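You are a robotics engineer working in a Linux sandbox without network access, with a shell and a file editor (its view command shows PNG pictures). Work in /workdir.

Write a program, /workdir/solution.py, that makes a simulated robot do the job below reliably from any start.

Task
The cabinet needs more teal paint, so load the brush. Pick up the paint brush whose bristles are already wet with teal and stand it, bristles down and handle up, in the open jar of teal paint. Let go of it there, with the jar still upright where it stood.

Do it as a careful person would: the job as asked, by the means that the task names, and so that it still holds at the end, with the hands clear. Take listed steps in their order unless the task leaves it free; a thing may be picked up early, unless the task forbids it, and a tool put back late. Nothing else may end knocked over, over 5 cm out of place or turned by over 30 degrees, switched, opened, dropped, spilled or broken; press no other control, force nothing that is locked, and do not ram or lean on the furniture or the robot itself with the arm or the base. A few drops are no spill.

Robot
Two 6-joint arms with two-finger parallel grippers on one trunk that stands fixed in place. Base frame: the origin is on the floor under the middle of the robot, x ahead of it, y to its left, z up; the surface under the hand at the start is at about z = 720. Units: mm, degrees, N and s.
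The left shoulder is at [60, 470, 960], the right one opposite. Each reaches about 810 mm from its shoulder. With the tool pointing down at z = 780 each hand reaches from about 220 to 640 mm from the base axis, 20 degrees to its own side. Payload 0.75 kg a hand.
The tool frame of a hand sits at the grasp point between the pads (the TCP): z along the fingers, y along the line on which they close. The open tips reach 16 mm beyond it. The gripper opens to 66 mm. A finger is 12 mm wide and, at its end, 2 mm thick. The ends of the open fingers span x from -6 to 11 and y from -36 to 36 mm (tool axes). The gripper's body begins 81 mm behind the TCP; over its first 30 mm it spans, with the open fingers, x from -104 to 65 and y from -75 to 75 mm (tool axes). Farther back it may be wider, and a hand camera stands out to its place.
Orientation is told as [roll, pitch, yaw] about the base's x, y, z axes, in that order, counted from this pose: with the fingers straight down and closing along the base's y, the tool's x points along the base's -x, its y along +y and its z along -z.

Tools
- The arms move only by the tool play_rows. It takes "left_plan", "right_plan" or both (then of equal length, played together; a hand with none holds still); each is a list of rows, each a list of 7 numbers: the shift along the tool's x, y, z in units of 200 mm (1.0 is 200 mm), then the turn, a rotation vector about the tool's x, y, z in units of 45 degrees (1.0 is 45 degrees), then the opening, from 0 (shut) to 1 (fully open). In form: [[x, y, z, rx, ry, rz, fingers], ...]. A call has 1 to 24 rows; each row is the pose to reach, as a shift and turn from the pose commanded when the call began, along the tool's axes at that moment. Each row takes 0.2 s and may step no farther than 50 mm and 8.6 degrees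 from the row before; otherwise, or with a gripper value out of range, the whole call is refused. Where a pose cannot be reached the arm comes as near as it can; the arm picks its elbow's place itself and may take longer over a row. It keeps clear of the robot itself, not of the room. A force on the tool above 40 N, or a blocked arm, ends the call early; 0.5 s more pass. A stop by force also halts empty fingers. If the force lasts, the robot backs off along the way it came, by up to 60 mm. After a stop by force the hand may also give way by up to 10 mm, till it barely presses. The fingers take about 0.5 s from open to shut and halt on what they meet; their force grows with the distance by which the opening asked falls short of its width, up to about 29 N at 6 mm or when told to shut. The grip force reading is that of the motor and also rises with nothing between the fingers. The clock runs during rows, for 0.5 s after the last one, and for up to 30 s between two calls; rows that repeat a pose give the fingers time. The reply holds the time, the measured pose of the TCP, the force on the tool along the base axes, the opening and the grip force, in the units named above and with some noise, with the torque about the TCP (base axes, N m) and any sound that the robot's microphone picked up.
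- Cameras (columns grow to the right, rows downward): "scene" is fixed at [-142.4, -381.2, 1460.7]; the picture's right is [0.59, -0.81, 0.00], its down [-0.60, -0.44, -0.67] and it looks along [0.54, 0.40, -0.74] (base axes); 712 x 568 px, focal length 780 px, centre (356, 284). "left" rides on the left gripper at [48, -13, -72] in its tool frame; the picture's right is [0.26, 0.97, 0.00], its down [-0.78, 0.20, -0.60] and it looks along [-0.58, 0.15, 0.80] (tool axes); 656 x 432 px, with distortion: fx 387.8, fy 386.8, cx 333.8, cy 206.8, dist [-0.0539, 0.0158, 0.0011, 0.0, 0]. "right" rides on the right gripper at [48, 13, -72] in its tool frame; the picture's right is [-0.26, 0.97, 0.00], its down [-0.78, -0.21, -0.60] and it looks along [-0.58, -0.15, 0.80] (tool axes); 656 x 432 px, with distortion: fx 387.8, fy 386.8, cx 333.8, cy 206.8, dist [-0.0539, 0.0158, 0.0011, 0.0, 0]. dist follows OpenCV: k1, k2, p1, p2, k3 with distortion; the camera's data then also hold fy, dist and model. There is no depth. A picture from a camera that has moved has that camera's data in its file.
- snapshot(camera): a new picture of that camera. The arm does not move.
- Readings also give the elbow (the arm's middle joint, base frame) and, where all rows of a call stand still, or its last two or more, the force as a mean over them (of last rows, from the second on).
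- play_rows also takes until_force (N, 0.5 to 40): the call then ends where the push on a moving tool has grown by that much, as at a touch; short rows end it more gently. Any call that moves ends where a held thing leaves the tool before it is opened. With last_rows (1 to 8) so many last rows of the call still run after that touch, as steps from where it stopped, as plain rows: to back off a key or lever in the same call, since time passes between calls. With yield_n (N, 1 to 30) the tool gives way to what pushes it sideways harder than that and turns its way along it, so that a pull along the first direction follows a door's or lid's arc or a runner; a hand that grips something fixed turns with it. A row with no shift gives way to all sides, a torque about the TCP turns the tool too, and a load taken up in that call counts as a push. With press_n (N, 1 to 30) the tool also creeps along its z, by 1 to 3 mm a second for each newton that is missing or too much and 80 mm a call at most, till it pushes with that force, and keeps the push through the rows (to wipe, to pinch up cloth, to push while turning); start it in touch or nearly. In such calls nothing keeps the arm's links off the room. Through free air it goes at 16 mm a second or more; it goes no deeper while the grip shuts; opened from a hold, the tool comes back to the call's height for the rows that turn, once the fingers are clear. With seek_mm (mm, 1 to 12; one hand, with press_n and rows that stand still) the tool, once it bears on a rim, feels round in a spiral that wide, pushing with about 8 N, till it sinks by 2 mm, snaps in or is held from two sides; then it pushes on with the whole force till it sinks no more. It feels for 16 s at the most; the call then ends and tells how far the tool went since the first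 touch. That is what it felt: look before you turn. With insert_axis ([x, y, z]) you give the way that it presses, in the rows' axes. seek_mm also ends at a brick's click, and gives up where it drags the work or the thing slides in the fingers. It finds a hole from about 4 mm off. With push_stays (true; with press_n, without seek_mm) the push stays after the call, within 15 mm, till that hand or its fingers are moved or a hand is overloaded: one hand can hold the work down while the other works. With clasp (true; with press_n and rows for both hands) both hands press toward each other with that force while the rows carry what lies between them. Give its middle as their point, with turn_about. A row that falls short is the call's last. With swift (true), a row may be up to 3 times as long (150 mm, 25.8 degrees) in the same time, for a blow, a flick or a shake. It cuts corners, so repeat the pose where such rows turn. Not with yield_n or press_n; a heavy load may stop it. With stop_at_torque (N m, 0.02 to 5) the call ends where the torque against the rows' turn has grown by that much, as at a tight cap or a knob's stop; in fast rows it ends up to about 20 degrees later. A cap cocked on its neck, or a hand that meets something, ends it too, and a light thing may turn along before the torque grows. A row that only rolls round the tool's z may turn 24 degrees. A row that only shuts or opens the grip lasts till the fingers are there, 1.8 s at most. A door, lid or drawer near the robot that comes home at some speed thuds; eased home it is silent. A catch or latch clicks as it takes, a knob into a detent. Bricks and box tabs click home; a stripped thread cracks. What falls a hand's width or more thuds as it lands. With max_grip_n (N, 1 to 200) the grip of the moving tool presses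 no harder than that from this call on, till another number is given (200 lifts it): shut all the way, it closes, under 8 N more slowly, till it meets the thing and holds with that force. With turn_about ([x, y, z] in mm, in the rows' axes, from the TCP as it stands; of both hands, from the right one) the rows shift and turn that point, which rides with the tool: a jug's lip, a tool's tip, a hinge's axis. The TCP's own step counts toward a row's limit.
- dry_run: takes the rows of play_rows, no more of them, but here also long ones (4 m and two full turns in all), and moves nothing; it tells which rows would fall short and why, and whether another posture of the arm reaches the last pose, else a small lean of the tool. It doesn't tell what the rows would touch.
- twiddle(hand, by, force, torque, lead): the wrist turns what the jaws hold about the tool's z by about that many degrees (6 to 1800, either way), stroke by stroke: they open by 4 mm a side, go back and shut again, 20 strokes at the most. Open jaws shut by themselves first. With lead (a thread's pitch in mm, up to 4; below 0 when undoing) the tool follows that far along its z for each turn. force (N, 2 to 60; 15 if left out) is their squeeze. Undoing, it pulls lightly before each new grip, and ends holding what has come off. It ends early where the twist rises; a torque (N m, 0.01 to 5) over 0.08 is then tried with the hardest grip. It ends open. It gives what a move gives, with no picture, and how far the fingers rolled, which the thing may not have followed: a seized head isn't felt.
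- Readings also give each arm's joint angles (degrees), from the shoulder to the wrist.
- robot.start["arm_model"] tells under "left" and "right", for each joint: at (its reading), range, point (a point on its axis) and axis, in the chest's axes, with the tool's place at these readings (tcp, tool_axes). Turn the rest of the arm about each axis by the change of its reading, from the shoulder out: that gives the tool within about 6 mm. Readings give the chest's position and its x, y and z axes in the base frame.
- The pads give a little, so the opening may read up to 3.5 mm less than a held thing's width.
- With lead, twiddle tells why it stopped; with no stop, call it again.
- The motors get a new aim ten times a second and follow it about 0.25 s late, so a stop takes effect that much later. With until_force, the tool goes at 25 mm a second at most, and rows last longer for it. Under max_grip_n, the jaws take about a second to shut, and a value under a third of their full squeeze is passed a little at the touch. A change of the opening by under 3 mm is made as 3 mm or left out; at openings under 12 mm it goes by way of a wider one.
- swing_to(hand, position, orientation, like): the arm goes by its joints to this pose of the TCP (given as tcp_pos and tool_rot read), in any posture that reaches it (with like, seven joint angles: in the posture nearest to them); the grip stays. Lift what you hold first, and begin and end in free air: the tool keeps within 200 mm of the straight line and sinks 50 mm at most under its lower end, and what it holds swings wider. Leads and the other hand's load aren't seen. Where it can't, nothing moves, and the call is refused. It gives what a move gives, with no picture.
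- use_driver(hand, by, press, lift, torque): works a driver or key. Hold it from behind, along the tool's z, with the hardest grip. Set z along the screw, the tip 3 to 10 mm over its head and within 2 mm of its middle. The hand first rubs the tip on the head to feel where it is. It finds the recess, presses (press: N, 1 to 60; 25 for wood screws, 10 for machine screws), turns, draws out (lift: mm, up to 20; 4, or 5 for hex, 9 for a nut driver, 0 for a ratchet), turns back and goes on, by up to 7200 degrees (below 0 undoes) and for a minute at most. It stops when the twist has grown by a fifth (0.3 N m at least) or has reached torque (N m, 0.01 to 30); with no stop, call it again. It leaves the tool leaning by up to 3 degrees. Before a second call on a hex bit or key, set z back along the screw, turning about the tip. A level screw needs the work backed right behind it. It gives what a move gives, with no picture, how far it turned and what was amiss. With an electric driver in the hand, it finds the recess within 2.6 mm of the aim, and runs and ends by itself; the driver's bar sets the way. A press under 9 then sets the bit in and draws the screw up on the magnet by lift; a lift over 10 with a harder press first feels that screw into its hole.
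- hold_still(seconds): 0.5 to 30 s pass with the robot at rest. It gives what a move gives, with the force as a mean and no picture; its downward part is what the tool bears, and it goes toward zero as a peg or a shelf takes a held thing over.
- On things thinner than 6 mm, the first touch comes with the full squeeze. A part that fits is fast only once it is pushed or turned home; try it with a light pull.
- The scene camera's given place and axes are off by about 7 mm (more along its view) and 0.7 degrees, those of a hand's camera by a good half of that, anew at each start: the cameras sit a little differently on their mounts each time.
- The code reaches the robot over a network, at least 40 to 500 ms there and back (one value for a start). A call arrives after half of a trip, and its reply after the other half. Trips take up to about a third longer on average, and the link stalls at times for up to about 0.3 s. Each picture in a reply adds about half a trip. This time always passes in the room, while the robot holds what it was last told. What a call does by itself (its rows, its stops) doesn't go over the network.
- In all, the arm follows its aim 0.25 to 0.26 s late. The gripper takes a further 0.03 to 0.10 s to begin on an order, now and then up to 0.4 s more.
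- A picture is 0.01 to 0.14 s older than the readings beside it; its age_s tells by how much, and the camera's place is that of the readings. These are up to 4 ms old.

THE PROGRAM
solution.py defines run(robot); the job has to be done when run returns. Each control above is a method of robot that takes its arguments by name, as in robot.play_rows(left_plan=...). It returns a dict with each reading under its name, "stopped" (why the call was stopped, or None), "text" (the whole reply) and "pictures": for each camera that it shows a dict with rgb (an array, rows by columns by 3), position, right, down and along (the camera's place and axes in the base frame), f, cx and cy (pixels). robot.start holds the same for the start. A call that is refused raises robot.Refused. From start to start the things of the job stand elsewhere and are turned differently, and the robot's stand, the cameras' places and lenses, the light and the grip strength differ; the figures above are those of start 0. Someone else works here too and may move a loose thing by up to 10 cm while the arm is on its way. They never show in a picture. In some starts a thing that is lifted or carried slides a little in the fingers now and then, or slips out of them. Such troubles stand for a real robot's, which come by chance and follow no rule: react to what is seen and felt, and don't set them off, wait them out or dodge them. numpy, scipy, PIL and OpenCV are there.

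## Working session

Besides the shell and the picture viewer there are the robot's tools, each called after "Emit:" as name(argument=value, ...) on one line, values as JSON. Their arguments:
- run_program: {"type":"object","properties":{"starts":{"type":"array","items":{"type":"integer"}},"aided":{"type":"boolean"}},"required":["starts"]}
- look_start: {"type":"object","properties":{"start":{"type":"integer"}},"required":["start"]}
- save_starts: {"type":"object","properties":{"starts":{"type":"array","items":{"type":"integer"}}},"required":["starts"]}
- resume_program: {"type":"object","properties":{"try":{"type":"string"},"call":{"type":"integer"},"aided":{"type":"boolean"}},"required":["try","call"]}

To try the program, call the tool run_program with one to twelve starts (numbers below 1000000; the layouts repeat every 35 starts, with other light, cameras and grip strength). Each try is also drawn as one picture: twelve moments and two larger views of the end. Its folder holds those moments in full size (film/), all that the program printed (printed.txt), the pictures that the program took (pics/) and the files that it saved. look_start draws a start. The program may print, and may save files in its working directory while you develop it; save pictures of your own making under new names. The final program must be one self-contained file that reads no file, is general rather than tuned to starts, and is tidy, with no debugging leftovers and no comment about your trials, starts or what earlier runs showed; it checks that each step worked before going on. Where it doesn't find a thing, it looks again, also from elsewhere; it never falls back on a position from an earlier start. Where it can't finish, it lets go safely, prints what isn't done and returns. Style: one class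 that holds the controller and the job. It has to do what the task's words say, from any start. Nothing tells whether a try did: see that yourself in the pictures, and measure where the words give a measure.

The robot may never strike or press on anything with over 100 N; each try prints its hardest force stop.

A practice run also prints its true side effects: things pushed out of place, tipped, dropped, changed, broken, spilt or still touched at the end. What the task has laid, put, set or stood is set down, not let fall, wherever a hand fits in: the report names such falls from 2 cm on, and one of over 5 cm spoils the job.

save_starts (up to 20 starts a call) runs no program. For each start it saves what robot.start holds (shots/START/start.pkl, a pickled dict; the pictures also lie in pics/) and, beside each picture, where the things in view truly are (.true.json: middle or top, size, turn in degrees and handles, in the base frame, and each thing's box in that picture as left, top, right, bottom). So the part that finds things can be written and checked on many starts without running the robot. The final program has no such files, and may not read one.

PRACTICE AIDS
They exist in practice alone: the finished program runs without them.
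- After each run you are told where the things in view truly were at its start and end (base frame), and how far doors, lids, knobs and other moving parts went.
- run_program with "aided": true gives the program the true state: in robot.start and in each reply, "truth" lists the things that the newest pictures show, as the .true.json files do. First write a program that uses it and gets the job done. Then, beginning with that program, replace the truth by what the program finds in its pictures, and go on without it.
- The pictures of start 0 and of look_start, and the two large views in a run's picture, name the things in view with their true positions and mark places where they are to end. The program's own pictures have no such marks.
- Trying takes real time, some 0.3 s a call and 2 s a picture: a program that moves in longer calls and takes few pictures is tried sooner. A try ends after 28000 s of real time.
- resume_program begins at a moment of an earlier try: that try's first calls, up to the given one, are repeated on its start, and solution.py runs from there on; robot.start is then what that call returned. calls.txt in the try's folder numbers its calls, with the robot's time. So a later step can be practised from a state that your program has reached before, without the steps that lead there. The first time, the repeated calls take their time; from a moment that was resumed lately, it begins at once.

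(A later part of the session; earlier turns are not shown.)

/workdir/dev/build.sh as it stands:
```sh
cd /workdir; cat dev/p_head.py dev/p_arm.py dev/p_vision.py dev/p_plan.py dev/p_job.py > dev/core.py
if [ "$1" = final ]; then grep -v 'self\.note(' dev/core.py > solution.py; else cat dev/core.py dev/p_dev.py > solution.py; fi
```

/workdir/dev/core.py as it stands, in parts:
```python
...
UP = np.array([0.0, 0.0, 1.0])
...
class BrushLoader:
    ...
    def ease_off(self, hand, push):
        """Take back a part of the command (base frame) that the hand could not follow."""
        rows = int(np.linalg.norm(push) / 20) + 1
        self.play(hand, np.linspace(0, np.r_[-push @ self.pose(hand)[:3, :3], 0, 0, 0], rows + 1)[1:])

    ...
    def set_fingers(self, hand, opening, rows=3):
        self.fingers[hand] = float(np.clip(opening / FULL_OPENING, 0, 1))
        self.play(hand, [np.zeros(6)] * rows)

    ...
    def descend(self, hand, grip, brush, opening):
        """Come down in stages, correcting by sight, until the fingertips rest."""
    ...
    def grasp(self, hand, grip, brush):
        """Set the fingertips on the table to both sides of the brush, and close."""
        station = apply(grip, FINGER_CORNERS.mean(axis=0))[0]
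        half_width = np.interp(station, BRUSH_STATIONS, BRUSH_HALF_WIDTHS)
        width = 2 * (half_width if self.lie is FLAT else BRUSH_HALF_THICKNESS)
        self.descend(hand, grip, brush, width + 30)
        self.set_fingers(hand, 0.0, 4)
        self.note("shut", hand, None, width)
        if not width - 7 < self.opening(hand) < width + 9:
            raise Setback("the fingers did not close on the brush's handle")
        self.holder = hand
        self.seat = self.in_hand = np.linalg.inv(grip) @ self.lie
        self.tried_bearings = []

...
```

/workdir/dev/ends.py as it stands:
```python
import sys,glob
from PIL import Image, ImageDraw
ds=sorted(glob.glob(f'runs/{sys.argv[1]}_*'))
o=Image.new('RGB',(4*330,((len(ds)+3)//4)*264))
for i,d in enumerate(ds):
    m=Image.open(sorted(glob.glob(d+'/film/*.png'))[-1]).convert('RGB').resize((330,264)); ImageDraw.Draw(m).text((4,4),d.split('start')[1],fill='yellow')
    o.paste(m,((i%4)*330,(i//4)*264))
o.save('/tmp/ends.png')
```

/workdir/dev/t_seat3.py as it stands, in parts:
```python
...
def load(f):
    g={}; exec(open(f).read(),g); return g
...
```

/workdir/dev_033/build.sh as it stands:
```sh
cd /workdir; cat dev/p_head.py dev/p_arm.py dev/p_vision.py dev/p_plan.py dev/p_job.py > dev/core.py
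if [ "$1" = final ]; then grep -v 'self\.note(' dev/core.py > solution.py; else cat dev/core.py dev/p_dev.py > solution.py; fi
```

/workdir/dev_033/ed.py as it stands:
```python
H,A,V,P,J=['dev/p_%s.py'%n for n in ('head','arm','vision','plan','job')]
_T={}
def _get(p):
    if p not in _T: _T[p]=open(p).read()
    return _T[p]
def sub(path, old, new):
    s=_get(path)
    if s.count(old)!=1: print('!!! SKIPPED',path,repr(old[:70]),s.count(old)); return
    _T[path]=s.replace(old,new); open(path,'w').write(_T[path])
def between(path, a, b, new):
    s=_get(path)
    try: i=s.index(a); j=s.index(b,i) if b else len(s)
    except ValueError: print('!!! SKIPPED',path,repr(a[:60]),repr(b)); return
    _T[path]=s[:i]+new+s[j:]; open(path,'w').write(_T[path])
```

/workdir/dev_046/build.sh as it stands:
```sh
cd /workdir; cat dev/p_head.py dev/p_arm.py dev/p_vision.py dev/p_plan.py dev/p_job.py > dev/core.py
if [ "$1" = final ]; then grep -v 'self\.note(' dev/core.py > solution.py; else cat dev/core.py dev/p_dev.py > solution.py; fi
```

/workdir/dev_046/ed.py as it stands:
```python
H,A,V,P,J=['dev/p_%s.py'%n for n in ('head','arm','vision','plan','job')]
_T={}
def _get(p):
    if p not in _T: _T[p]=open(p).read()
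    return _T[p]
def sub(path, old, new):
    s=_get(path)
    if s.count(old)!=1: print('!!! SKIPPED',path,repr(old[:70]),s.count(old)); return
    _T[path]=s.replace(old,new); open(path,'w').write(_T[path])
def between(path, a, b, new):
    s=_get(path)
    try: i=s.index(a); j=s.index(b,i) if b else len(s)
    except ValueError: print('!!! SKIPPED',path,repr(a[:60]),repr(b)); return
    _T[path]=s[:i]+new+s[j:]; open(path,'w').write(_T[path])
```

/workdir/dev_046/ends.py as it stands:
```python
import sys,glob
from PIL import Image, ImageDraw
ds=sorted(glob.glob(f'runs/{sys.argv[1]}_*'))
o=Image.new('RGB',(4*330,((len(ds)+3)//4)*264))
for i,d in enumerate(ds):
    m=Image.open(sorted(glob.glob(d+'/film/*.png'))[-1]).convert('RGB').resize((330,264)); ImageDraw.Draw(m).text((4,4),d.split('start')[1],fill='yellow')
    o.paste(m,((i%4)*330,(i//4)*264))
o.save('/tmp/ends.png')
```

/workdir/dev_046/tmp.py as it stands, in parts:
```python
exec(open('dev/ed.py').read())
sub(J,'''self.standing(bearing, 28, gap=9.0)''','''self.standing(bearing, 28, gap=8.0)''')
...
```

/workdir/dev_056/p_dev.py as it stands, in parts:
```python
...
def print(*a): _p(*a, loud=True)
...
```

View /tmp/m.png

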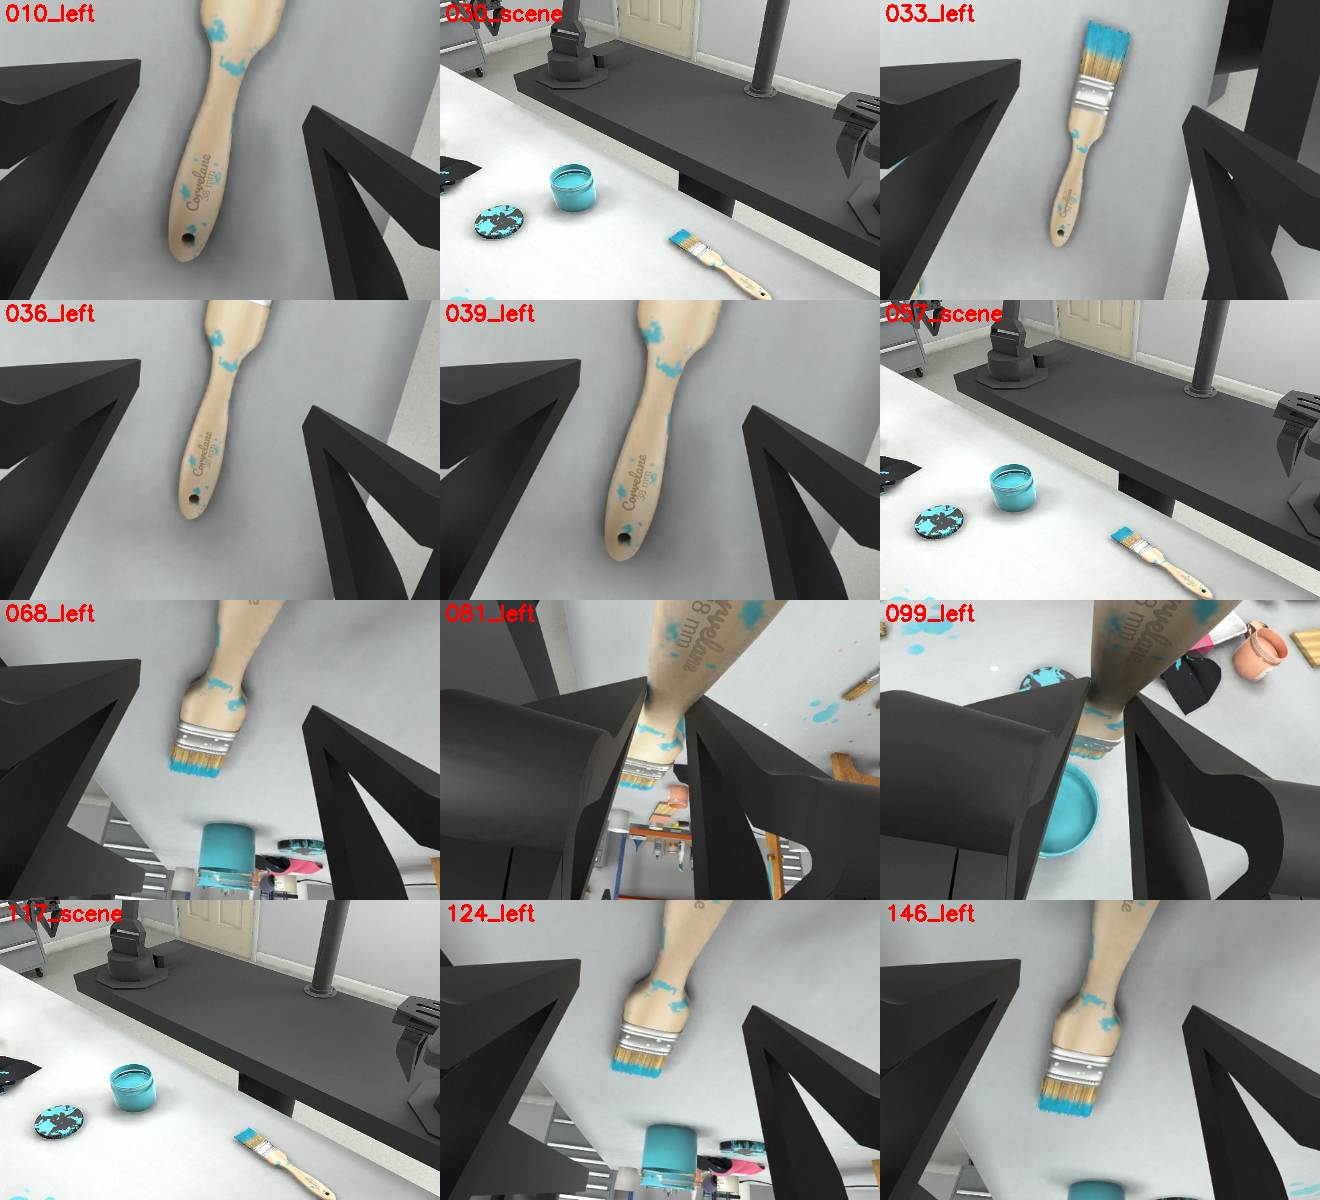

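```bash
cd /workdir; cat > solution.py <<'E'
def run(robot):
    s = robot.start
    print({k: v for k, v in s.items() if k.startswith('left_') or k in ('time', 'stopped')})
    print([l for l in s.get('text', '').split('\n') if not l.startswith(('left_', 'right_', 'chest'))])
    r = robot.snapshot(camera='left')
    print([(t['name'], t['centre'], t['yaw'], t['tilt'], t['foot_top_z']) for t in r.get('truth') or [] if 'wet' in t['name']], r['left_opening'], r['left_grasp_force'])
E
```

```text
(no output)
```

Emit:
resume_program(try="058_start10334", call=18, aided=true)

```text
start 10334: the program crashed; ended at 24 s after 1 calls; force stops 0; side effects: brush is still touched; picture: runs/061_start10334/film.png
truly, at the start (base frame, mm): wet paint brush middle [306.0, 227.0, 727.0], turned -96.0 degrees; teal paint jar middle [370.0, -106.0, 764.0], turned -3.0 degrees; teal paint jar lid middle [525.0, -165.0, 727.0], turned -90.0 degrees; used stir stick middle [490.0, 340.0, 722.0], turned -85.0 degrees; sanding block middle [600.0, 370.0, 735.0], turned -75.0 degrees
truly, at the end (base frame, mm): wet paint brush middle [309.0, 226.0, 727.0], turned -96.0 degrees; teal paint jar middle [370.0, -106.0, 764.0], turned -3.0 degrees; black rag middle [520.0, -407.0, 734.0], its own corners [[545.0, -401.0, 721.0], [551.0, -346.0, 721.0], [443.0, -374.0, 721.0], [524.0, -505.0, 721.0]], 42% lying open; coral paint jar middle [509.0, -589.0, 754.0], turned -50.0 degrees
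{'stopped': None, 'time': 24.0, 'left_tcp_pos': [308.9, 247.1, 737.7], 'left_tool_rot': [-0.3, 20.1, 82.2], 'left_force': [-3.6, 3.7, 6.5], 'left_mean force': [-5.87, 4.09, 5.05], 'left_ft_torque': [-0.12, 0.36, -0.22], 'left_opening': 15.5, 'left_grasp_force': 30.3, 'left_joint angles': [31.0, 26.2, 0.0, 131.4, 54.0, 22.8, 62.8], 'left_elbow': [218.9, 374.1, 1202.9]}
['time: 24.0', "left joints allow a turn about the tool's z of: [240.0, -110.0]"]
Traceback (most recent call last):
  File "solution.py", line 6, in run
    print([(t['name'], t['centre'], t['yaw'], t['tilt'], t['foot_top_z']) for t in r.get('truth') or [] if 'wet' in t['name']], r['left_opening'], r['left_grasp_force'])
                                                                                                                                ~^^^^^^^^^^^^^^^^
KeyError: 'left_opening'
```

Emit:
resume_program(try="058_start10334", call=41, aided=true)

```text
start 10334: the program crashed; ended at 57 s after 1 calls; force stops 0; side effects: none; picture: runs/062_start10334/film.png
truly, at the start (base frame, mm): wet paint brush middle [306.0, 227.0, 727.0], turned -96.0 degrees; teal paint jar middle [370.0, -106.0, 764.0], turned -3.0 degrees; teal paint jar lid middle [525.0, -165.0, 727.0], turned -90.0 degrees; used stir stick middle [490.0, 340.0, 722.0], turned -85.0 degrees; sanding block middle [600.0, 370.0, 735.0], turned -75.0 degrees
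truly, at the end (base frame, mm): wet paint brush middle [321.0, 247.0, 727.0], turned -95.0 degrees; teal paint jar middle [370.0, -106.0, 764.0], turned -3.0 degrees; black rag middle [520.0, -407.0, 734.0], its own corners [[545.0, -401.0, 721.0], [551.0, -346.0, 721.0], [443.0, -374.0, 721.0], [524.0, -505.0, 721.0]], 42% lying open; coral paint jar middle [509.0, -589.0, 754.0], turned -50.0 degrees
{'stopped': None, 'time': 56.7, 'left_tcp_pos': [319.2, 266.9, 737.2], 'left_tool_rot': [0.0, 19.8, 83.0], 'left_force': [-0.4, 6.8, 10.3], 'left_ft_torque': [-0.08, 0.73, -0.21], 'left_opening': 45.3, 'left_grasp_force': 1.2, 'left_joint angles': [26.9, 26.2, 0.0, 131.5, 52.0, 23.9, 61.5], 'left_elbow': [226.1, 386.0, 1203.1]}
['time: 56.7', "left joints allow a turn about the tool's z of: [240.0, -110.0]"]
Traceback (most recent call last):
  File "solution.py", line 6, in run
    print([(t['name'], t['centre'], t['yaw'], t['tilt'], t['foot_top_z']) for t in r.get('truth') or [] if 'wet' in t['name']], r['left_opening'], r['left_grasp_force'])
                                                                                                                                ~^^^^^^^^^^^^^^^^
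KeyError: 'left_opening'
```

Emit:
resume_program(try="058_start10334", call=42, aided=true)

```text
start 10334: the program crashed; ended at 58 s after 1 calls; force stops 1, the hardest at 52 N; side effects: none; picture: runs/063_start10334/film.png
truly, at the start (base frame, mm): wet paint brush middle [306.0, 227.0, 727.0], turned -96.0 degrees; teal paint jar middle [370.0, -106.0, 764.0], turned -3.0 degrees; teal paint jar lid middle [525.0, -165.0, 727.0], turned -90.0 degrees; used stir stick middle [490.0, 340.0, 722.0], turned -85.0 degrees; sanding block middle [600.0, 370.0, 735.0], turned -75.0 degrees
truly, at the end (base frame, mm): wet paint brush middle [313.0, 245.0, 727.0], turned -95.0 degrees; teal paint jar middle [370.0, -106.0, 764.0], turned -3.0 degrees; black rag middle [520.0, -407.0, 734.0], its own corners [[545.0, -401.0, 721.0], [551.0, -346.0, 721.0], [443.0, -374.0, 721.0], [524.0, -505.0, 721.0]], 42% lying open; coral paint jar middle [509.0, -589.0, 754.0], turned -50.0 degrees
{'stopped': 'stopped in row 1 (left hand): the force on the tool passed its limit at 52 N (the readings are from after the stop); the commanded pose is now the measured one', 'time': 57.6, 'left_tcp_pos': [313.9, 266.7, 737.3], 'left_tool_rot': [0.5, 19.7, 83.2], 'left_force': [2.4, -1.1, 0.8], 'left_mean force': [-4.82, 9.52, 12.74], 'left_ft_torque': [0.14, -0.3, 0.07], 'left_opening': 31.6, 'left_grasp_force': 0.1, 'left_joint angles': [27.4, 25.9, 0.0, 132.1, 51.9, 23.9, 62.1], 'left_elbow': [223.9, 385.1, 1203.9]}
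['time: 57.6', "left joints allow a turn about the tool's z of: [230.0, -110.0]", 'stops so far: 1, the hardest at 52 N', 'stopped in row 1 (left hand): the force on the tool passed its limit at 52 N (the readings are from after the stop); the commanded pose is now the measured one']
Traceback (most recent call last):
  File "solution.py", line 6, in run
    print([(t['name'], t['centre'], t['yaw'], t['tilt'], t['foot_top_z']) for t in r.get('truth') or [] if 'wet' in t['name']], r['left_opening'], r['left_grasp_force'])
                                                                                                                                ~^^^^^^^^^^^^^^^^
KeyError: 'left_opening'
```

Emit:
resume_program(try="058_start10334", call=111, aided=true)

```text
start 10334: the program crashed; ended at 176 s after 1 calls; force stops 2, the hardest at 52 N; side effects: none; picture: runs/064_start10334/film.png
truly, at the start (base frame, mm): wet paint brush middle [306.0, 227.0, 727.0], turned -96.0 degrees; teal paint jar middle [370.0, -106.0, 764.0], turned -3.0 degrees; teal paint jar lid middle [525.0, -165.0, 727.0], turned -90.0 degrees; used stir stick middle [490.0, 340.0, 722.0], turned -85.0 degrees; sanding block middle [600.0, 370.0, 735.0], turned -75.0 degrees
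truly, at the end (base frame, mm): wet paint brush middle [308.0, 251.0, 727.0], turned -92.0 degrees; teal paint jar middle [370.0, -106.0, 764.0], turned -3.0 degrees; black rag middle [520.0, -407.0, 734.0], its own corners [[545.0, -401.0, 721.0], [551.0, -346.0, 721.0], [443.0, -374.0, 721.0], [524.0, -505.0, 721.0]], 42% lying open; coral paint jar middle [509.0, -589.0, 754.0], turned -50.0 degrees
truly, parts that move: mirror door turns from 0 (shut) to 120 (open) degrees: 0 at the start, 0 to 0 on the way, 0 at the end
{'stopped': None, 'time': 175.6, 'left_tcp_pos': [306.8, 275.2, 740.6], 'left_tool_rot': [-1.0, -25.4, -98.8], 'left_force': [-2.2, -0.1, 2.3], 'left_mean force': [-1.88, -0.05, 0.93], 'left_ft_torque': [0.18, -0.26, 0.23], 'left_opening': 39.7, 'left_grasp_force': 0.1, 'left_joint angles': [22.8, 26.0, 0.0, 134.4, 62.0, 28.4, -133.9], 'left_elbow': [229.9, 398.1, 1203.9]}
['time: 175.6', "left joints allow a turn about the tool's z of: [40.0, -310.0]", 'stops so far: 2, the hardest at 52 N']
Traceback (most recent call last):
  File "solution.py", line 6, in run
    print([(t['name'], t['centre'], t['yaw'], t['tilt'], t['foot_top_z']) for t in r.get('truth') or [] if 'wet' in t['name']], r['left_opening'], r['left_grasp_force'])
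                                                                                                                                ~^^^^^^^^^^^^^^^^
KeyError: 'left_opening'
```

```bash
cd /workdir; cp final_d.py solution.py; python3 - <<'E'
import pickle,glob,numpy as np
rows=[]
for f in sorted(glob.glob('runs/0[3-6]*/plays.pkl')):
    try: P,_=pickle.load(open(f,'rb'))
    except Exception as e: continue
    for i,(h,tw,b,a,hold) in enumerate(P):
        if i>2 and len(tw)==4 and not np.any(tw) and b[h+'_opening']>25 and b[h+'_tcp_pos'][2]<760 and (a[h+'_opening']<b[h+'_opening']-3):
            e=P[i-1]; nxt=P[i+1] if i+1<len(P) else None
            rows.append((f[5:20],h[0],e[2][h+'_force'][2],np.linalg.norm(e[1][-1][:3]),b[h+'_force'][2],b[h+'_tcp_pos'][2]-e[2][h+'_tcp_pos'][2],a[h+'_force'][2],a[h+'_opening'],np.linalg.norm(np.subtract(a[h+'_tcp_pos'],b[h+'_tcp_pos'])[:2]),a[h+'_tcp_pos'][2]-b[h+'_tcp_pos'][2],bool(a['stopped']),nxt[3][h+'_opening'] if nxt else -1))
print(len(rows))
A=np.array([r[2:] for r in rows],float)
np.set_printoptions(precision=1,suppress=True,linewidth=200)
print('cols: R_before ease_mm R_after dz R_shut open side dz2 stopped next_open')
for q in (0,5,25,50,75,95,100): print(q,np.percentile(A,q,axis=0))
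for r in sorted(rows,key=lambda r:-r[4])[:25]: print(r[0],r[1],np.array(r[2:],float))
print('stops',[ (r[0],np.array(r[2:],float)) for r in rows if r[10]])
print('stiff',np.percentile((A[:,0]-A[:,2])/A[:,1],[5,25,50,75,95]))
E
```

```text
111
cols: R_before ease_mm R_after dz R_shut open side dz2 stopped next_open
0 [ 3.9  2.   0.1 -2.1  0.2  0.   0.1 -1.1  0.   0. ]
5 [ 5.2  2.8  2.1 -0.3  2.2 15.4  0.2 -0.5  0.   0. ]
25 [ 9.9  4.9  3.9 -0.1  3.3 15.6  0.4 -0.2  0.  15.4]
50 [12.8  6.7  5.3  0.1  4.5 16.   0.7  0.   0.  15.7]
75 [18.   8.5  6.3  0.2  5.4 16.7  1.2  0.2  0.  16.6]
95 [23.6 11.8  8.9  0.8  6.8 35.2  2.5  0.7  0.  35.5]
100 [28.2 13.6 11.2  2.5  9.4 37.8  8.   1.1  0.  40. ]
053_start9161/p l [20.7  4.4 11.2  0.3  5.6 37.   1.2  0.1  0.  37. ]
033_start1374/p l [20.8  3.8 10.4 -0.2  6.3 15.7  2.6  0.8  0.  15.7]
035_start10/pla l [23.7  5.3 10.4 -0.1  5.  17.6  1.3  0.5  0.  17.6]
057_start9451/p l [23.6  8.9  9.9  0.2  3.  16.2  2.  -0.1  0.  16.2]
034_start10/pla l [26.2  5.9  9.1 -0.1  3.  17.4  2.2  0.6  0.  17.4]
054_start9161/p l [24.3  7.2  9.1  0.1  3.4 15.5  1.7  0.1  0.  15.5]
033_start1302/p l [16.   7.7  8.8  0.   5.2 15.4  1.1 -0.5  0.  15.4]
033_start1338/p l [17.8  9.1  8.8  0.4  6.8 15.4  0.7 -0.2  0.  15.2]
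034_start32/pla l [20.7  8.3  8.6  0.4  4.8 15.9  0.6 -0.5  0.  15.9]
033_start1086/p r [13.4  8.6  8.5  0.   7.8 18.   0.4 -0.4  0.   0. ]
034_start20/pla r [14.4  8.1  8.4  0.1  5.3 16.5  1.   0.   0.  16.3]
053_start9133/p l [18.1  4.3  8.3  0.   7.3 17.5  0.5  0.1  0.  17.5]
051_start7864/p l [19.6 11.8  8.   0.3  9.4 15.5  2.  -0.2  0.  15.5]
034_start14/pla l [16.   7.4  7.9 -0.1  4.8 37.5  1.5 -0.2  0.  37.5]
057_start9471/p l [28.2  8.8  7.9 -0.2  4.5 15.9  1.7  0.1  0.  15.9]
046_start5129/p r [14.2  6.8  7.6  0.1  6.  15.7  2.5 -1.1  0.  15.5]
033_start1194/p l [16.6  4.   7.3  0.   3.2 15.9  0.7  0.2  0.  15.5]
045_start3826/p r [10.6  3.6  7.2 -0.1  4.2 16.7  0.8  0.2  0.  16.7]
035_start23/pla r [12.6  9.6  7.1  0.3  5.7 16.4  0.4 -0.2  0.  15.6]
053_start9112/p l [11.7  6.9  7.   0.2  5.4 18.6  0.6 -0.2  0.  18.6]
046_start5101/p l [11.9  7.2  6.8  0.1  2.4 16.8  0.2  0.2  0.  16.2]
035_start20/pla r [13.   8.   6.6  0.2  5.5 16.3  0.6 -0.5  0.  16.3]
052_start8188/p l [19.4  8.4  6.6  0.2  3.8 15.6  1.   0.2  0.  15.6]
053_start9143/p l [12.1  9.4  6.6  0.5  4.6 15.9  0.6 -0.2  0.  15.9]
046_start5164/p r [ 4.7  6.3  6.5 -0.1  5.  16.1  0.1 -0.2  0.  16.1]
stops []
stiff [0.1 0.7 1.1 2.  2.7]
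```

```bash
cd /workdir; cat > solution.py <<'E'
import numpy as np
from scipy.spatial.transform import Rotation
def show(t, s): print(t, s['left_tcp_pos'], s['left_force'], s['left_opening'], (s['stopped'] or '')[:90])
def run(robot):
    s = robot.start; show('start', s)
    R = Rotation.from_euler('xyz', s['left_tool_rot'], degrees=True).as_matrix() @ np.diag([-1., 1, -1])
    up = np.array([0, 0, 1.]) @ R
    for _ in range(3):
        if s['left_force'][2] < 4: break
        s = robot.play_rows(left_plan=[[*(1.5 * up / 200), 0, 0, 0, 45.3 / 66]]); show('ease', s)
    s = robot.play_rows(left_plan=[[0, 0, 0, 0, 0, 0, 0]] * 4); show('shut', s)
    s = robot.play_rows(left_plan=[[*(20 * k * up / 200), 0, 0, 0, 0] for k in (1, 2)]); show('lift', s)
E
```

```text
(no output)
```

Emit:
resume_program(try="058_start10334", call=41)

```text
start 10334: the program ran to its end; ended at 61 s after 4 calls; force stops 0; side effects: brush is still touched; picture: runs/065_start10334/film.png
truly, at the start (base frame, mm): wet paint brush middle [306.0, 227.0, 727.0], turned -96.0 degrees; teal paint jar middle [370.0, -106.0, 764.0], turned -3.0 degrees; teal paint jar lid middle [525.0, -165.0, 727.0], turned -90.0 degrees; used stir stick middle [490.0, 340.0, 722.0], turned -85.0 degrees; sanding block middle [600.0, 370.0, 735.0], turned -75.0 degrees
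truly, at the end (base frame, mm): wet paint brush middle [318.0, 246.0, 761.0], turned -95.0 degrees; teal paint jar middle [370.0, -106.0, 764.0], turned -3.0 degrees; black rag middle [520.0, -407.0, 734.0], its own corners [[545.0, -401.0, 721.0], [551.0, -346.0, 721.0], [443.0, -374.0, 721.0], [524.0, -505.0, 721.0]], 42% lying open; coral paint jar middle [509.0, -589.0, 754.0], turned -50.0 degrees
start [319.2, 266.9, 737.2] [-0.4, 6.8, 10.3] 45.3 
ease [319.1, 266.9, 737.2] [-0.4, 4.7, 5.4] 45.3 
ease [318.9, 267.0, 737.2] [1.7, 1.2, -0.7] 45.0 
shut [316.3, 267.3, 736.9] [-3.5, 2.6, 0.0] 15.5 
lift [317.4, 267.6, 769.9] [4.3, -2.7, -10.7] 15.5
```

Emit:
resume_program(try="058_start10334", call=110)

```text
start 10334: the program ran to its end; ended at 177 s after 2 calls; force stops 2, the hardest at 52 N; side effects: brush is still touched; picture: runs/066_start10334/film.png
truly, at the start (base frame, mm): wet paint brush middle [306.0, 227.0, 727.0], turned -96.0 degrees; teal paint jar middle [370.0, -106.0, 764.0], turned -3.0 degrees; teal paint jar lid middle [525.0, -165.0, 727.0], turned -90.0 degrees; used stir stick middle [490.0, 340.0, 722.0], turned -85.0 degrees; sanding block middle [600.0, 370.0, 735.0], turned -75.0 degrees
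truly, at the end (base frame, mm): wet paint brush middle [305.0, 251.0, 762.0], turned -93.0 degrees; teal paint jar middle [370.0, -106.0, 764.0], turned -3.0 degrees; black rag middle [520.0, -407.0, 734.0], its own corners [[545.0, -401.0, 721.0], [551.0, -346.0, 721.0], [443.0, -374.0, 721.0], [524.0, -505.0, 721.0]], 42% lying open; coral paint jar middle [509.0, -589.0, 754.0], turned -50.0 degrees
truly, parts that move: mirror door turns from 0 (shut) to 120 (open) degrees: 0 at the start, 0 to 0 on the way, 0 at the end
start [305.5, 275.4, 740.2] [-1.9, -0.3, 0.1] 26.4 stopped in row 1 (left hand): the force on the tool passed its limit at 40 N (the readings
shut [305.4, 274.9, 740.5] [1.5, -1.7, -0.1] 17.1 
lift [304.0, 275.9, 774.2] [9.8, -6.1, -10.7] 17.1
```

```bash
cd /workdir; sed -i 's/range(3)/range(0)/' solution.py
```

```text
(no output)
```

Emit:
resume_program(try="058_start10334", call=41)

```text
start 10334: the program ran to its end; ended at 59 s after 2 calls; force stops 1, the hardest at 52 N; side effects: brush is still touched; picture: runs/067_start10334/film.png
truly, at the start (base frame, mm): wet paint brush middle [306.0, 227.0, 727.0], turned -96.0 degrees; teal paint jar middle [370.0, -106.0, 764.0], turned -3.0 degrees; teal paint jar lid middle [525.0, -165.0, 727.0], turned -90.0 degrees; used stir stick middle [490.0, 340.0, 722.0], turned -85.0 degrees; sanding block middle [600.0, 370.0, 735.0], turned -75.0 degrees
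truly, at the end (base frame, mm): wet paint brush middle [311.0, 243.0, 752.0], turned -95.0 degrees; teal paint jar middle [370.0, -106.0, 764.0], turned -3.0 degrees; black rag middle [520.0, -407.0, 734.0], its own corners [[545.0, -401.0, 721.0], [551.0, -346.0, 721.0], [443.0, -374.0, 721.0], [524.0, -505.0, 721.0]], 42% lying open; coral paint jar middle [509.0, -589.0, 754.0], turned -50.0 degrees
start [319.2, 266.9, 737.2] [-0.4, 6.8, 10.3] 45.3 
shut [313.8, 266.7, 737.4] [1.0, -0.6, -0.3] 31.6 stopped in row 1 (left hand): the force on the tool passed its limit at 52 N (the readings
lift [311.4, 267.6, 771.3] [7.2, -4.7, -10.9] 14.9
```

Emit:
resume_program(try="058_start10334", call=110)

```text
start 10334: the program ran to its end; ended at 177 s after 2 calls; force stops 1, the hardest at 40 N; side effects: brush is still touched; picture: runs/068_start10334/film.png
truly, at the start (base frame, mm): wet paint brush middle [306.0, 227.0, 727.0], turned -96.0 degrees; teal paint jar middle [370.0, -106.0, 764.0], turned -3.0 degrees; teal paint jar lid middle [525.0, -165.0, 727.0], turned -90.0 degrees; used stir stick middle [490.0, 340.0, 722.0], turned -85.0 degrees; sanding block middle [600.0, 370.0, 735.0], turned -75.0 degrees
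truly, at the end (base frame, mm): wet paint brush middle [305.0, 251.0, 762.0], turned -93.0 degrees; teal paint jar middle [370.0, -106.0, 764.0], turned -3.0 degrees; black rag middle [520.0, -407.0, 734.0], its own corners [[545.0, -401.0, 721.0], [551.0, -346.0, 721.0], [443.0, -374.0, 721.0], [524.0, -505.0, 721.0]], 42% lying open; coral paint jar middle [509.0, -589.0, 754.0], turned -50.0 degrees
start [305.5, 275.4, 740.2] [-1.9, -0.3, 0.1] 26.4 stopped in row 1 (left hand): the force on the tool passed its limit at 40 N (the readings
shut [305.4, 274.9, 740.5] [1.5, -1.7, -0.1] 17.1 
lift [304.0, 275.9, 774.2] [9.8, -6.1, -10.7] 17.1
```

```bash
cd /workdir; cp solution.py dev/x_shut.py; cp final_d.py solution.py
```

```text
(no output)
```

```bash
cd /workdir; sed 's/range(0)/range(3)/' dev/x_shut.py > solution.py
```

```text
(no output)
```

Emit:
resume_program(try="058_start10334", call=109)

```text
start 10334: the program ran to its end; ended at 177 s after 3 calls; force stops 1, the hardest at 52 N; side effects: brush is still touched; picture: runs/069_start10334/film.png
truly, at the start (base frame, mm): wet paint brush middle [306.0, 227.0, 727.0], turned -96.0 degrees; teal paint jar middle [370.0, -106.0, 764.0], turned -3.0 degrees; teal paint jar lid middle [525.0, -165.0, 727.0], turned -90.0 degrees; used stir stick middle [490.0, 340.0, 722.0], turned -85.0 degrees; sanding block middle [600.0, 370.0, 735.0], turned -75.0 degrees
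truly, at the end (base frame, mm): wet paint brush middle [311.0, 247.0, 762.0], turned -94.0 degrees; teal paint jar middle [370.0, -106.0, 764.0], turned -3.0 degrees; black rag middle [520.0, -407.0, 734.0], its own corners [[545.0, -401.0, 721.0], [551.0, -346.0, 721.0], [443.0, -374.0, 721.0], [524.0, -505.0, 721.0]], 42% lying open; coral paint jar middle [509.0, -589.0, 754.0], turned -50.0 degrees
truly, parts that move: mirror door turns from 0 (shut) to 120 (open) degrees: 0 at the start, 0 to 0 on the way, 0 at the end
start [312.2, 274.2, 740.5] [3.3, 0.8, 10.7] 45.9 
ease [311.9, 274.3, 740.4] [2.2, 0.8, 2.4] 45.3 
shut [307.4, 275.3, 740.3] [-4.5, 0.8, 1.1] 17.7 
lift [310.5, 275.9, 774.1] [8.3, -4.5, -10.0] 17.7
```

```bash
cd /workdir; python3 - <<'E'
exec(open('dev/ed.py').read())
sub(J,'''        self.descend(hand, grip, brush, width + 30)
        self.set_fingers(hand, 0.0, 4)
''','''        self.descend(hand, grip, brush, width + 30)
        for _ in range(3):    # fingertips that press on the table catch on it as they close
            if self.state[hand + "_force"][2] > 4:
                self.ease_off(hand, -1.5 * UP)
        self.set_fingers(hand, 0.0, 4)
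        if self.state["stopped"]:
            self.set_fingers(hand, 0.0, 4)
''')
E
sh dev/build.sh; python3 dev/lint.py
```

```text
unused def __init__
undefined {'_b', '_pk'}
undefined self. set()
```

```bash
cd /workdir; mkdir -p dev_070; cp dev/p_*.py dev_070/; sh dev/build.sh final; cp solution.py final_e.py; md5sum solution.py; diff final_d.py final_e.py
```

```text
78667de400741ca4d2806c77f5c82c7f  solution.py
1153a1154,1156
>         for _ in range(3):    # fingertips that press on the table catch on it as they close
>             if self.state[hand + "_force"][2] > 4:
>                 self.ease_off(hand, -1.5 * UP)
1154a1158,1159
>         if self.state["stopped"]:
>             self.set_fingers(hand, 0.0, 4)
```

Emit:
run_program(starts=[10442,10478,10514,10550,10586,10622,10658,10694,10730,10766,10802,10838])

```text
start 10442: the program ran to its end; ended at 141 s after 80 calls; force stops 0; side effects: none; picture: runs/070_start10442/film.png
truly, at the start (base frame, mm): wet paint brush middle [288.0, 182.0, 727.0], turned 89.0 degrees; teal paint jar middle [258.0, -71.0, 764.0], turned 125.0 degrees; teal paint jar lid middle [383.0, -125.0, 727.0], turned -90.0 degrees; sanding block middle [458.0, 410.0, 735.0], turned -75.0 degrees; used stir stick middle [348.0, 380.0, 722.0], turned -85.0 degrees; narrow paint brush middle [550.0, 182.0, 725.0], turned -94.0 degrees; water mister trigger middle [740.0, 419.0, 900.0], turned to -0.0 degrees (shut 0.0, open 20.0); wide paint brush middle [619.0, 182.0, 728.0], turned -82.0 degrees; water mister middle [740.0, 450.0, 832.0], turned 90.0 degrees
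truly, at the end (base frame, mm): wet paint brush middle [227.0, -96.0, 822.0], turned 37.0 degrees; teal paint jar middle [257.0, -72.0, 764.0], turned 126.0 degrees; used stir stick middle [348.0, 380.0, 722.0], turned -85.0 degrees; black rag middle [520.0, -407.0, 734.0], its own corners [[545.0, -401.0, 721.0], [551.0, -346.0, 721.0], [443.0, -374.0, 721.0], [524.0, -505.0, 721.0]], 42% lying open; coral paint jar middle [509.0, -589.0, 754.0], turned -50.0 degrees
truly, parts that move: water mister trigger turns from 0 (shut) to 20 (open) degrees: -0 at the start, -0 to -0 on the way, -0 at the end
Setback: the brush is not under the hand.
Done: the brush stands in the jar.

start 10478: the program ran to its end; ended at 101 s after 63 calls; force stops 0; side effects: none; picture: runs/070_start10478/film.png
truly, at the start (base frame, mm): wet paint brush middle [363.0, 181.0, 727.0], turned -177.0 degrees; teal paint jar middle [260.0, -70.0, 764.0], turned 65.0 degrees; teal paint jar lid middle [423.0, -125.0, 727.0], turned -90.0 degrees; used stir stick middle [388.0, 380.0, 722.0], turned -85.0 degrees; sanding block middle [498.0, 410.0, 735.0], turned -75.0 degrees; narrow paint brush middle [590.0, 182.0, 725.0], turned -94.0 degrees
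truly, at the end (base frame, mm): wet paint brush middle [243.0, -106.0, 822.0], turned 66.0 degrees; teal paint jar middle [258.0, -70.0, 764.0], turned 66.0 degrees; used stir stick middle [388.0, 380.0, 722.0], turned -85.0 degrees; sanding block middle [498.0, 410.0, 735.0], turned -75.0 degrees; black rag middle [520.0, -407.0, 734.0], its own corners [[545.0, -401.0, 721.0], [551.0, -346.0, 721.0], [443.0, -374.0, 721.0], [524.0, -505.0, 721.0]], 42% lying open; coral paint jar middle [509.0, -589.0, 754.0], turned -50.0 degrees
truly, parts that move: mirror door turns from 0 (shut) to 120 (open) degrees: 0 at the start, 0 to 0 on the way, 0 at the end
Done: the brush stands in the jar.

start 10514: the program ran to its end; ended at 102 s after 72 calls; force stops 0; side effects: none; picture: runs/070_start10514/film.png
truly, at the start (base frame, mm): wet paint brush middle [445.0, 93.0, 727.0], turned 165.0 degrees; teal paint jar middle [414.0, -48.0, 764.0], turned -93.0 degrees; teal paint jar lid middle [500.0, -175.0, 727.0], turned -90.0 degrees; used stir stick middle [465.0, 330.0, 722.0], turned -85.0 degrees; sanding block middle [575.0, 360.0, 735.0], turned -75.0 degrees
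truly, at the end (base frame, mm): wet paint brush middle [442.0, -55.0, 838.0], turned 166.0 degrees; teal paint jar middle [414.0, -48.0, 764.0], turned -93.0 degrees; used stir stick middle [465.0, 330.0, 722.0], turned -85.0 degrees; sanding block middle [575.0, 360.0, 735.0], turned -75.0 degrees
Setback: the brush is not under the hand.
Done: the brush stands in the jar.

start 10550: the program ran to its end; ended at 91 s after 59 calls; force stops 0; side effects: none; picture: runs/070_start10550/film.png
truly, at the start (base frame, mm): wet paint brush middle [414.0, 264.0, 727.0], turned -89.0 degrees; teal paint jar middle [295.0, 47.0, 764.0], turned 127.0 degrees; used stir stick middle [490.0, 470.0, 722.0], turned -85.0 degrees; teal paint jar lid middle [525.0, -35.0, 727.0], turned -90.0 degrees; sanding block middle [600.0, 500.0, 735.0], turned -75.0 degrees; water mister trigger middle [740.0, 419.0, 900.0], turned to -0.0 degrees (shut 0.0, open 20.0); water mister middle [740.0, 450.0, 832.0], turned 90.0 degrees
truly, at the end (base frame, mm): wet paint brush middle [334.0, 59.0, 824.0], turned -164.0 degrees; teal paint jar middle [296.0, 48.0, 764.0], turned 127.0 degrees; used stir stick middle [490.0, 470.0, 722.0], turned -85.0 degrees; black rag middle [520.0, -407.0, 734.0], its own corners [[545.0, -401.0, 721.0], [551.0, -346.0, 721.0], [443.0, -374.0, 721.0], [524.0, -505.0, 721.0]], 42% lying open; coral paint jar middle [509.0, -589.0, 754.0], turned -50.0 degrees
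truly, parts that move: water mister trigger turns from 0 (shut) to 20 (open) degrees: -0 at the start, -0 to -0 on the way, -0 at the end
Done: the brush stands in the jar.

start 10586: the program ran to its end; ended at 311 s after 181 calls; force stops 0; side effects: none; picture: runs/070_start10586/film.png
truly, at the start (base frame, mm): wet paint brush middle [366.0, 200.0, 727.0], turned 155.0 degrees; teal paint jar middle [238.0, -124.0, 764.0], turned 117.0 degrees; teal paint jar lid middle [391.0, -75.0, 727.0], turned -90.0 degrees; used stir stick middle [356.0, 430.0, 722.0], turned -85.0 degrees; narrow paint brush middle [558.0, 232.0, 725.0], turned -94.0 degrees; sanding block middle [466.0, 460.0, 735.0], turned -75.0 degrees
truly, at the end (base frame, mm): wet paint brush middle [226.0, -164.0, 826.0], turned 73.0 degrees; teal paint jar middle [238.0, -125.0, 764.0], turned 118.0 degrees; used stir stick middle [356.0, 430.0, 722.0], turned -85.0 degrees; sanding block middle [466.0, 460.0, 735.0], turned -75.0 degrees; coral paint jar middle [459.0, -539.0, 754.0], turned -50.0 degrees; black rag middle [470.0, -357.0, 734.0], its own corners [[495.0, -351.0, 721.0], [501.0, -296.0, 721.0], [393.0, -324.0, 721.0], [474.0, -455.0, 721.0]], 42% lying open; pink rag middle [555.0, -398.0, 734.0], its own corners [[552.0, -424.0, 721.0], [498.0, -435.0, 721.0], [516.0, -324.0, 721.0], [654.0, -393.0, 721.0]], 42% lying open
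truly, parts that move: water mister trigger turns from 0 (shut) to 20 (open) degrees: -0 at the start, -0 to -0 on the way, -0 at the end
Setback: the brush is not under the hand.
Setback: the brush slipped out of the fingers.
Setback: the brush slipped out of the fingers.
The brush does not lie where the grasp was planned.
Setback: the brush slipped out of the fingers.
Done: the brush stands in the jar.

start 10622: the program ran to its end; ended at 103 s after 66 calls; force stops 0; side effects: none; picture: runs/070_start10622/film.png
truly, at the start (base frame, mm): wet paint brush middle [388.0, 84.0, 727.0], turned 49.0 degrees; teal paint jar middle [369.0, -103.0, 764.0], turned 109.0 degrees; teal paint jar lid middle [525.0, -163.0, 727.0], turned -90.0 degrees; used stir stick middle [490.0, 342.0, 722.0], turned -85.0 degrees
truly, at the end (base frame, mm): wet paint brush middle [360.0, -141.0, 822.0], turned 78.0 degrees; teal paint jar middle [369.0, -104.0, 764.0], turned 110.0 degrees; black rag middle [520.0, -407.0, 734.0], its own corners [[545.0, -401.0, 721.0], [551.0, -346.0, 721.0], [443.0, -374.0, 721.0], [524.0, -505.0, 721.0]], 42% lying open; coral paint jar middle [509.0, -589.0, 754.0], turned -50.0 degrees
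truly, parts that move: mirror door turns from 0 (shut) to 120 (open) degrees: 0 at the start, 0 to 0 on the way, 0 at the end
Done: the brush stands in the jar.

start 10658: the program ran to its end; ended at 83 s after 58 calls; force stops 0; side effects: none; picture: runs/070_start10658/film.png
truly, at the start (base frame, mm): wet paint brush middle [383.0, 0.0, 727.0], turned 122.0 degrees; teal paint jar middle [572.0, 12.0, 764.0], turned -147.0 degrees; teal paint jar lid middle [625.0, -118.0, 727.0], turned -90.0 degrees
truly, at the end (base frame, mm): wet paint brush middle [603.0, 16.0, 838.0], turned -172.0 degrees; teal paint jar middle [573.0, 11.0, 764.0], turned -146.0 degrees
Done: the brush stands in the jar.

start 10694: the program ran to its end; ended at 250 s after 170 calls; force stops 1, the hardest at 40 N; side effects: none; picture: runs/070_start10694/film.png
truly, at the start (base frame, mm): wet paint brush middle [278.0, -16.0, 727.0], turned -136.0 degrees; teal paint jar middle [296.0, -251.0, 764.0], turned -140.0 degrees; black rag middle [470.0, -457.0, 734.0], its own corners [[495.0, -451.0, 721.0], [501.0, -396.0, 721.0], [393.0, -424.0, 721.0], [474.0, -555.0, 721.0]], 42% lying open; teal paint jar lid middle [475.0, -235.0, 727.0], turned -90.0 degrees; pink rag middle [555.0, -498.0, 734.0], its own corners [[552.0, -524.0, 721.0], [498.0, -535.0, 721.0], [516.0, -424.0, 721.0], [654.0, -493.0, 721.0]], 42% lying open; coral paint jar middle [459.0, -639.0, 754.0], turned -50.0 degrees; mirror door middle [779.0, -398.0, 971.0], turned to 0.0 degrees (shut 0.0, open 120.0); used stir stick middle [440.0, 270.0, 722.0], turned -85.0 degrees; white paint tray middle [581.0, -607.0, 730.0], turned -81.0 degrees
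truly, at the end (base frame, mm): wet paint brush middle [329.0, -272.0, 824.0], turned 147.0 degrees; teal paint jar middle [296.0, -251.0, 764.0], turned -140.0 degrees; black rag middle [470.0, -457.0, 734.0], its own corners [[495.0, -451.0, 721.0], [501.0, -396.0, 721.0], [393.0, -424.0, 721.0], [474.0, -555.0, 721.0]], 42% lying open; used stir stick middle [440.0, 270.0, 722.0], turned -85.0 degrees; coral paint jar middle [459.0, -639.0, 754.0], turned -50.0 degrees; teal paint jar lid middle [475.0, -235.0, 727.0], turned -90.0 degrees; pink rag middle [555.0, -498.0, 734.0], its own corners [[552.0, -524.0, 721.0], [498.0, -535.0, 721.0], [516.0, -424.0, 721.0], [654.0, -493.0, 721.0]], 42% lying open
truly, parts that move: mirror door turns from 0 (shut) to 120 (open) degrees: 0 at the start, 0 to 0 on the way, 0 at the end
Setback: the brush slipped out of the fingers.
Setback: the brush slipped out of the fingers.
Setback: the brush has swung in the fingers.
Setback: the hand cannot bring the brush into the jar with this grip.
Setback: the brush has been moved under the hand.
Done: the brush stands in the jar.

start 10730: the program ran to its end; ended at 121 s after 69 calls; force stops 0; side effects: none; picture: runs/070_start10730/film.png
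truly, at the start (base frame, mm): wet paint brush middle [371.0, 46.0, 727.0], turned 59.0 degrees; teal paint jar middle [258.0, -237.0, 764.0], turned -14.0 degrees; teal paint jar lid middle [475.0, -237.0, 727.0], turned -90.0 degrees; black rag middle [470.0, -407.0, 734.0], its own corners [[495.0, -401.0, 721.0], [501.0, -346.0, 721.0], [393.0, -374.0, 721.0], [474.0, -505.0, 721.0]], 42% lying open; used stir stick middle [440.0, 268.0, 722.0], turned -85.0 degrees; pink rag middle [556.0, -448.0, 734.0], its own corners [[552.0, -473.0, 721.0], [498.0, -485.0, 721.0], [516.0, -374.0, 721.0], [654.0, -443.0, 721.0]], 42% lying open; narrow paint brush middle [642.0, 70.0, 725.0], turned -94.0 degrees; sanding block middle [550.0, 298.0, 735.0], turned -75.0 degrees; coral paint jar middle [459.0, -589.0, 754.0], turned -50.0 degrees; mirror door middle [779.0, -348.0, 971.0], turned to 0.0 degrees (shut 0.0, open 120.0)
truly, at the end (base frame, mm): wet paint brush middle [239.0, -212.0, 838.0], turned -53.0 degrees; teal paint jar middle [257.0, -236.0, 764.0], turned -15.0 degrees; black rag middle [470.0, -407.0, 734.0], its own corners [[495.0, -401.0, 721.0], [501.0, -346.0, 721.0], [393.0, -374.0, 721.0], [474.0, -505.0, 721.0]], 42% lying open; coral paint jar middle [459.0, -589.0, 754.0], turned -50.0 degrees; pink rag middle [556.0, -448.0, 734.0], its own corners [[552.0, -473.0, 721.0], [498.0, -485.0, 721.0], [516.0, -374.0, 721.0], [654.0, -443.0, 721.0]], 42% lying open; teal paint jar lid middle [475.0, -237.0, 727.0], turned -90.0 degrees
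truly, parts that move: mirror door turns from 0 (shut) to 120 (open) degrees: 0 at the start, 0 to 0 on the way, 0 at the end; water mister trigger turns from 0 (shut) to 20 (open) degrees: -0 at the start, -0 to -0 on the way, -0 at the end
Done: the brush stands in the jar.

start 10766: the program ran to its end; ended at 182 s after 122 calls; force stops 0; side effects: none; picture: runs/070_start10766/film.png
truly, at the start (base frame, mm): wet paint brush middle [315.0, 271.0, 727.0], turned -53.0 degrees; teal paint jar middle [287.0, -63.0, 764.0], turned -139.0 degrees; teal paint jar lid middle [475.0, -40.0, 727.0], turned -90.0 degrees; water mister trigger middle [690.0, 469.0, 900.0], turned to -0.0 degrees (shut 0.0, open 20.0); used stir stick middle [440.0, 465.0, 722.0], turned -85.0 degrees; sanding block middle [550.0, 495.0, 735.0], turned -75.0 degrees; black rag middle [470.0, -357.0, 734.0], its own corners [[495.0, -351.0, 721.0], [501.0, -296.0, 721.0], [393.0, -324.0, 721.0], [474.0, -455.0, 721.0]], 42% lying open; water mister middle [690.0, 500.0, 832.0], turned 90.0 degrees
truly, at the end (base frame, mm): wet paint brush middle [277.0, -93.0, 838.0], turned 72.0 degrees; teal paint jar middle [287.0, -63.0, 764.0], turned -139.0 degrees; used stir stick middle [440.0, 465.0, 722.0], turned -85.0 degrees; coral paint jar middle [459.0, -539.0, 754.0], turned -50.0 degrees; black rag middle [470.0, -357.0, 734.0], its own corners [[495.0, -351.0, 721.0], [501.0, -296.0, 721.0], [393.0, -324.0, 721.0], [474.0, -455.0, 721.0]], 42% lying open; sanding block middle [550.0, 495.0, 735.0], turned -75.0 degrees; pink rag middle [555.0, -398.0, 734.0], its own corners [[552.0, -424.0, 721.0], [498.0, -435.0, 721.0], [516.0, -324.0,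 721.0], [654.0, -393.0, 721.0]], 42% lying open
truly, parts that move: water mister trigger turns from 0 (shut) to 20 (open) degrees: -0 at the start, -0 to -0 on the way, -0 at the end; mirror door turns from 0 (shut) to 120 (open) degrees: 0 at the start, 0 to 0 on the way, 0 at the end
Setback: the brush is not under the hand.
Moving the brush to where it can be taken by its neck.
Done: the brush stands in the jar.

start 10802: the program ran to its end; ended at 99 s after 62 calls; force stops 0; side effects: none; picture: runs/070_start10802/film.png
truly, at the start (base frame, mm): wet paint brush middle [286.0, -13.0, 727.0], turned 67.0 degrees; teal paint jar middle [554.0, -42.0, 764.0], turned 107.0 degrees; used stir stick middle [540.0, 336.0, 722.0], turned -85.0 degrees; teal paint jar lid middle [575.0, -169.0, 727.0], turned -90.0 degrees
truly, at the end (base frame, mm): wet paint brush middle [563.0, -13.0, 838.0], turned -106.0 degrees; teal paint jar middle [554.0, -42.0, 764.0], turned 107.0 degrees; black rag middle [570.0, -407.0, 734.0], its own corners [[595.0, -401.0, 721.0], [601.0, -346.0, 721.0], [493.0, -374.0, 721.0], [574.0, -505.0, 721.0]], 42% lying open; used stir stick middle [540.0, 336.0, 722.0], turned -85.0 degrees
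truly, parts that move: mirror door turns from 0 (shut) to 120 (open) degrees: 0 at the start, 0 to 0 on the way, 0 at the end
Done: the brush stands in the jar.

start 10838: the program ran to its end; ended at 115 s after 66 calls; force stops 0; side effects: none; picture: runs/070_start10838/film.png
truly, at the start (base frame, mm): wet paint brush middle [363.0, -40.0, 727.0], turned -170.0 degrees; teal paint jar middle [364.0, -237.0, 764.0], turned -25.0 degrees; black rag middle [520.0, -407.0, 734.0], its own corners [[545.0, -401.0, 721.0], [551.0, -346.0, 721.0], [443.0, -374.0, 721.0], [524.0, -505.0, 721.0]], 42% lying open; teal paint jar lid middle [525.0, -186.0, 727.0], turned -90.0 degrees; coral paint jar middle [509.0, -589.0, 754.0], turned -50.0 degrees; pink rag middle [606.0, -448.0, 734.0], its own corners [[602.0, -473.0, 721.0], [548.0, -485.0, 721.0], [566.0, -374.0, 721.0], [704.0, -443.0, 721.0]], 42% lying open
truly, at the end (base frame, mm): wet paint brush middle [379.0, -203.0, 819.0], turned -112.0 degrees; teal paint jar middle [366.0, -238.0, 764.0], turned -26.0 degrees; black rag middle [520.0, -407.0, 734.0], its own corners [[545.0, -401.0, 721.0], [551.0, -346.0, 721.0], [443.0, -374.0, 721.0], [524.0, -505.0, 721.0]], 42% lying open; used stir stick middle [490.0, 319.0, 722.0], turned -85.0 degrees; coral paint jar middle [509.0, -589.0, 754.0], turned -50.0 degrees
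Done: the brush stands in the jar.
```

```bash
cd /workdir; python3 dev/ends.py 070
```

```text
(no output)
```

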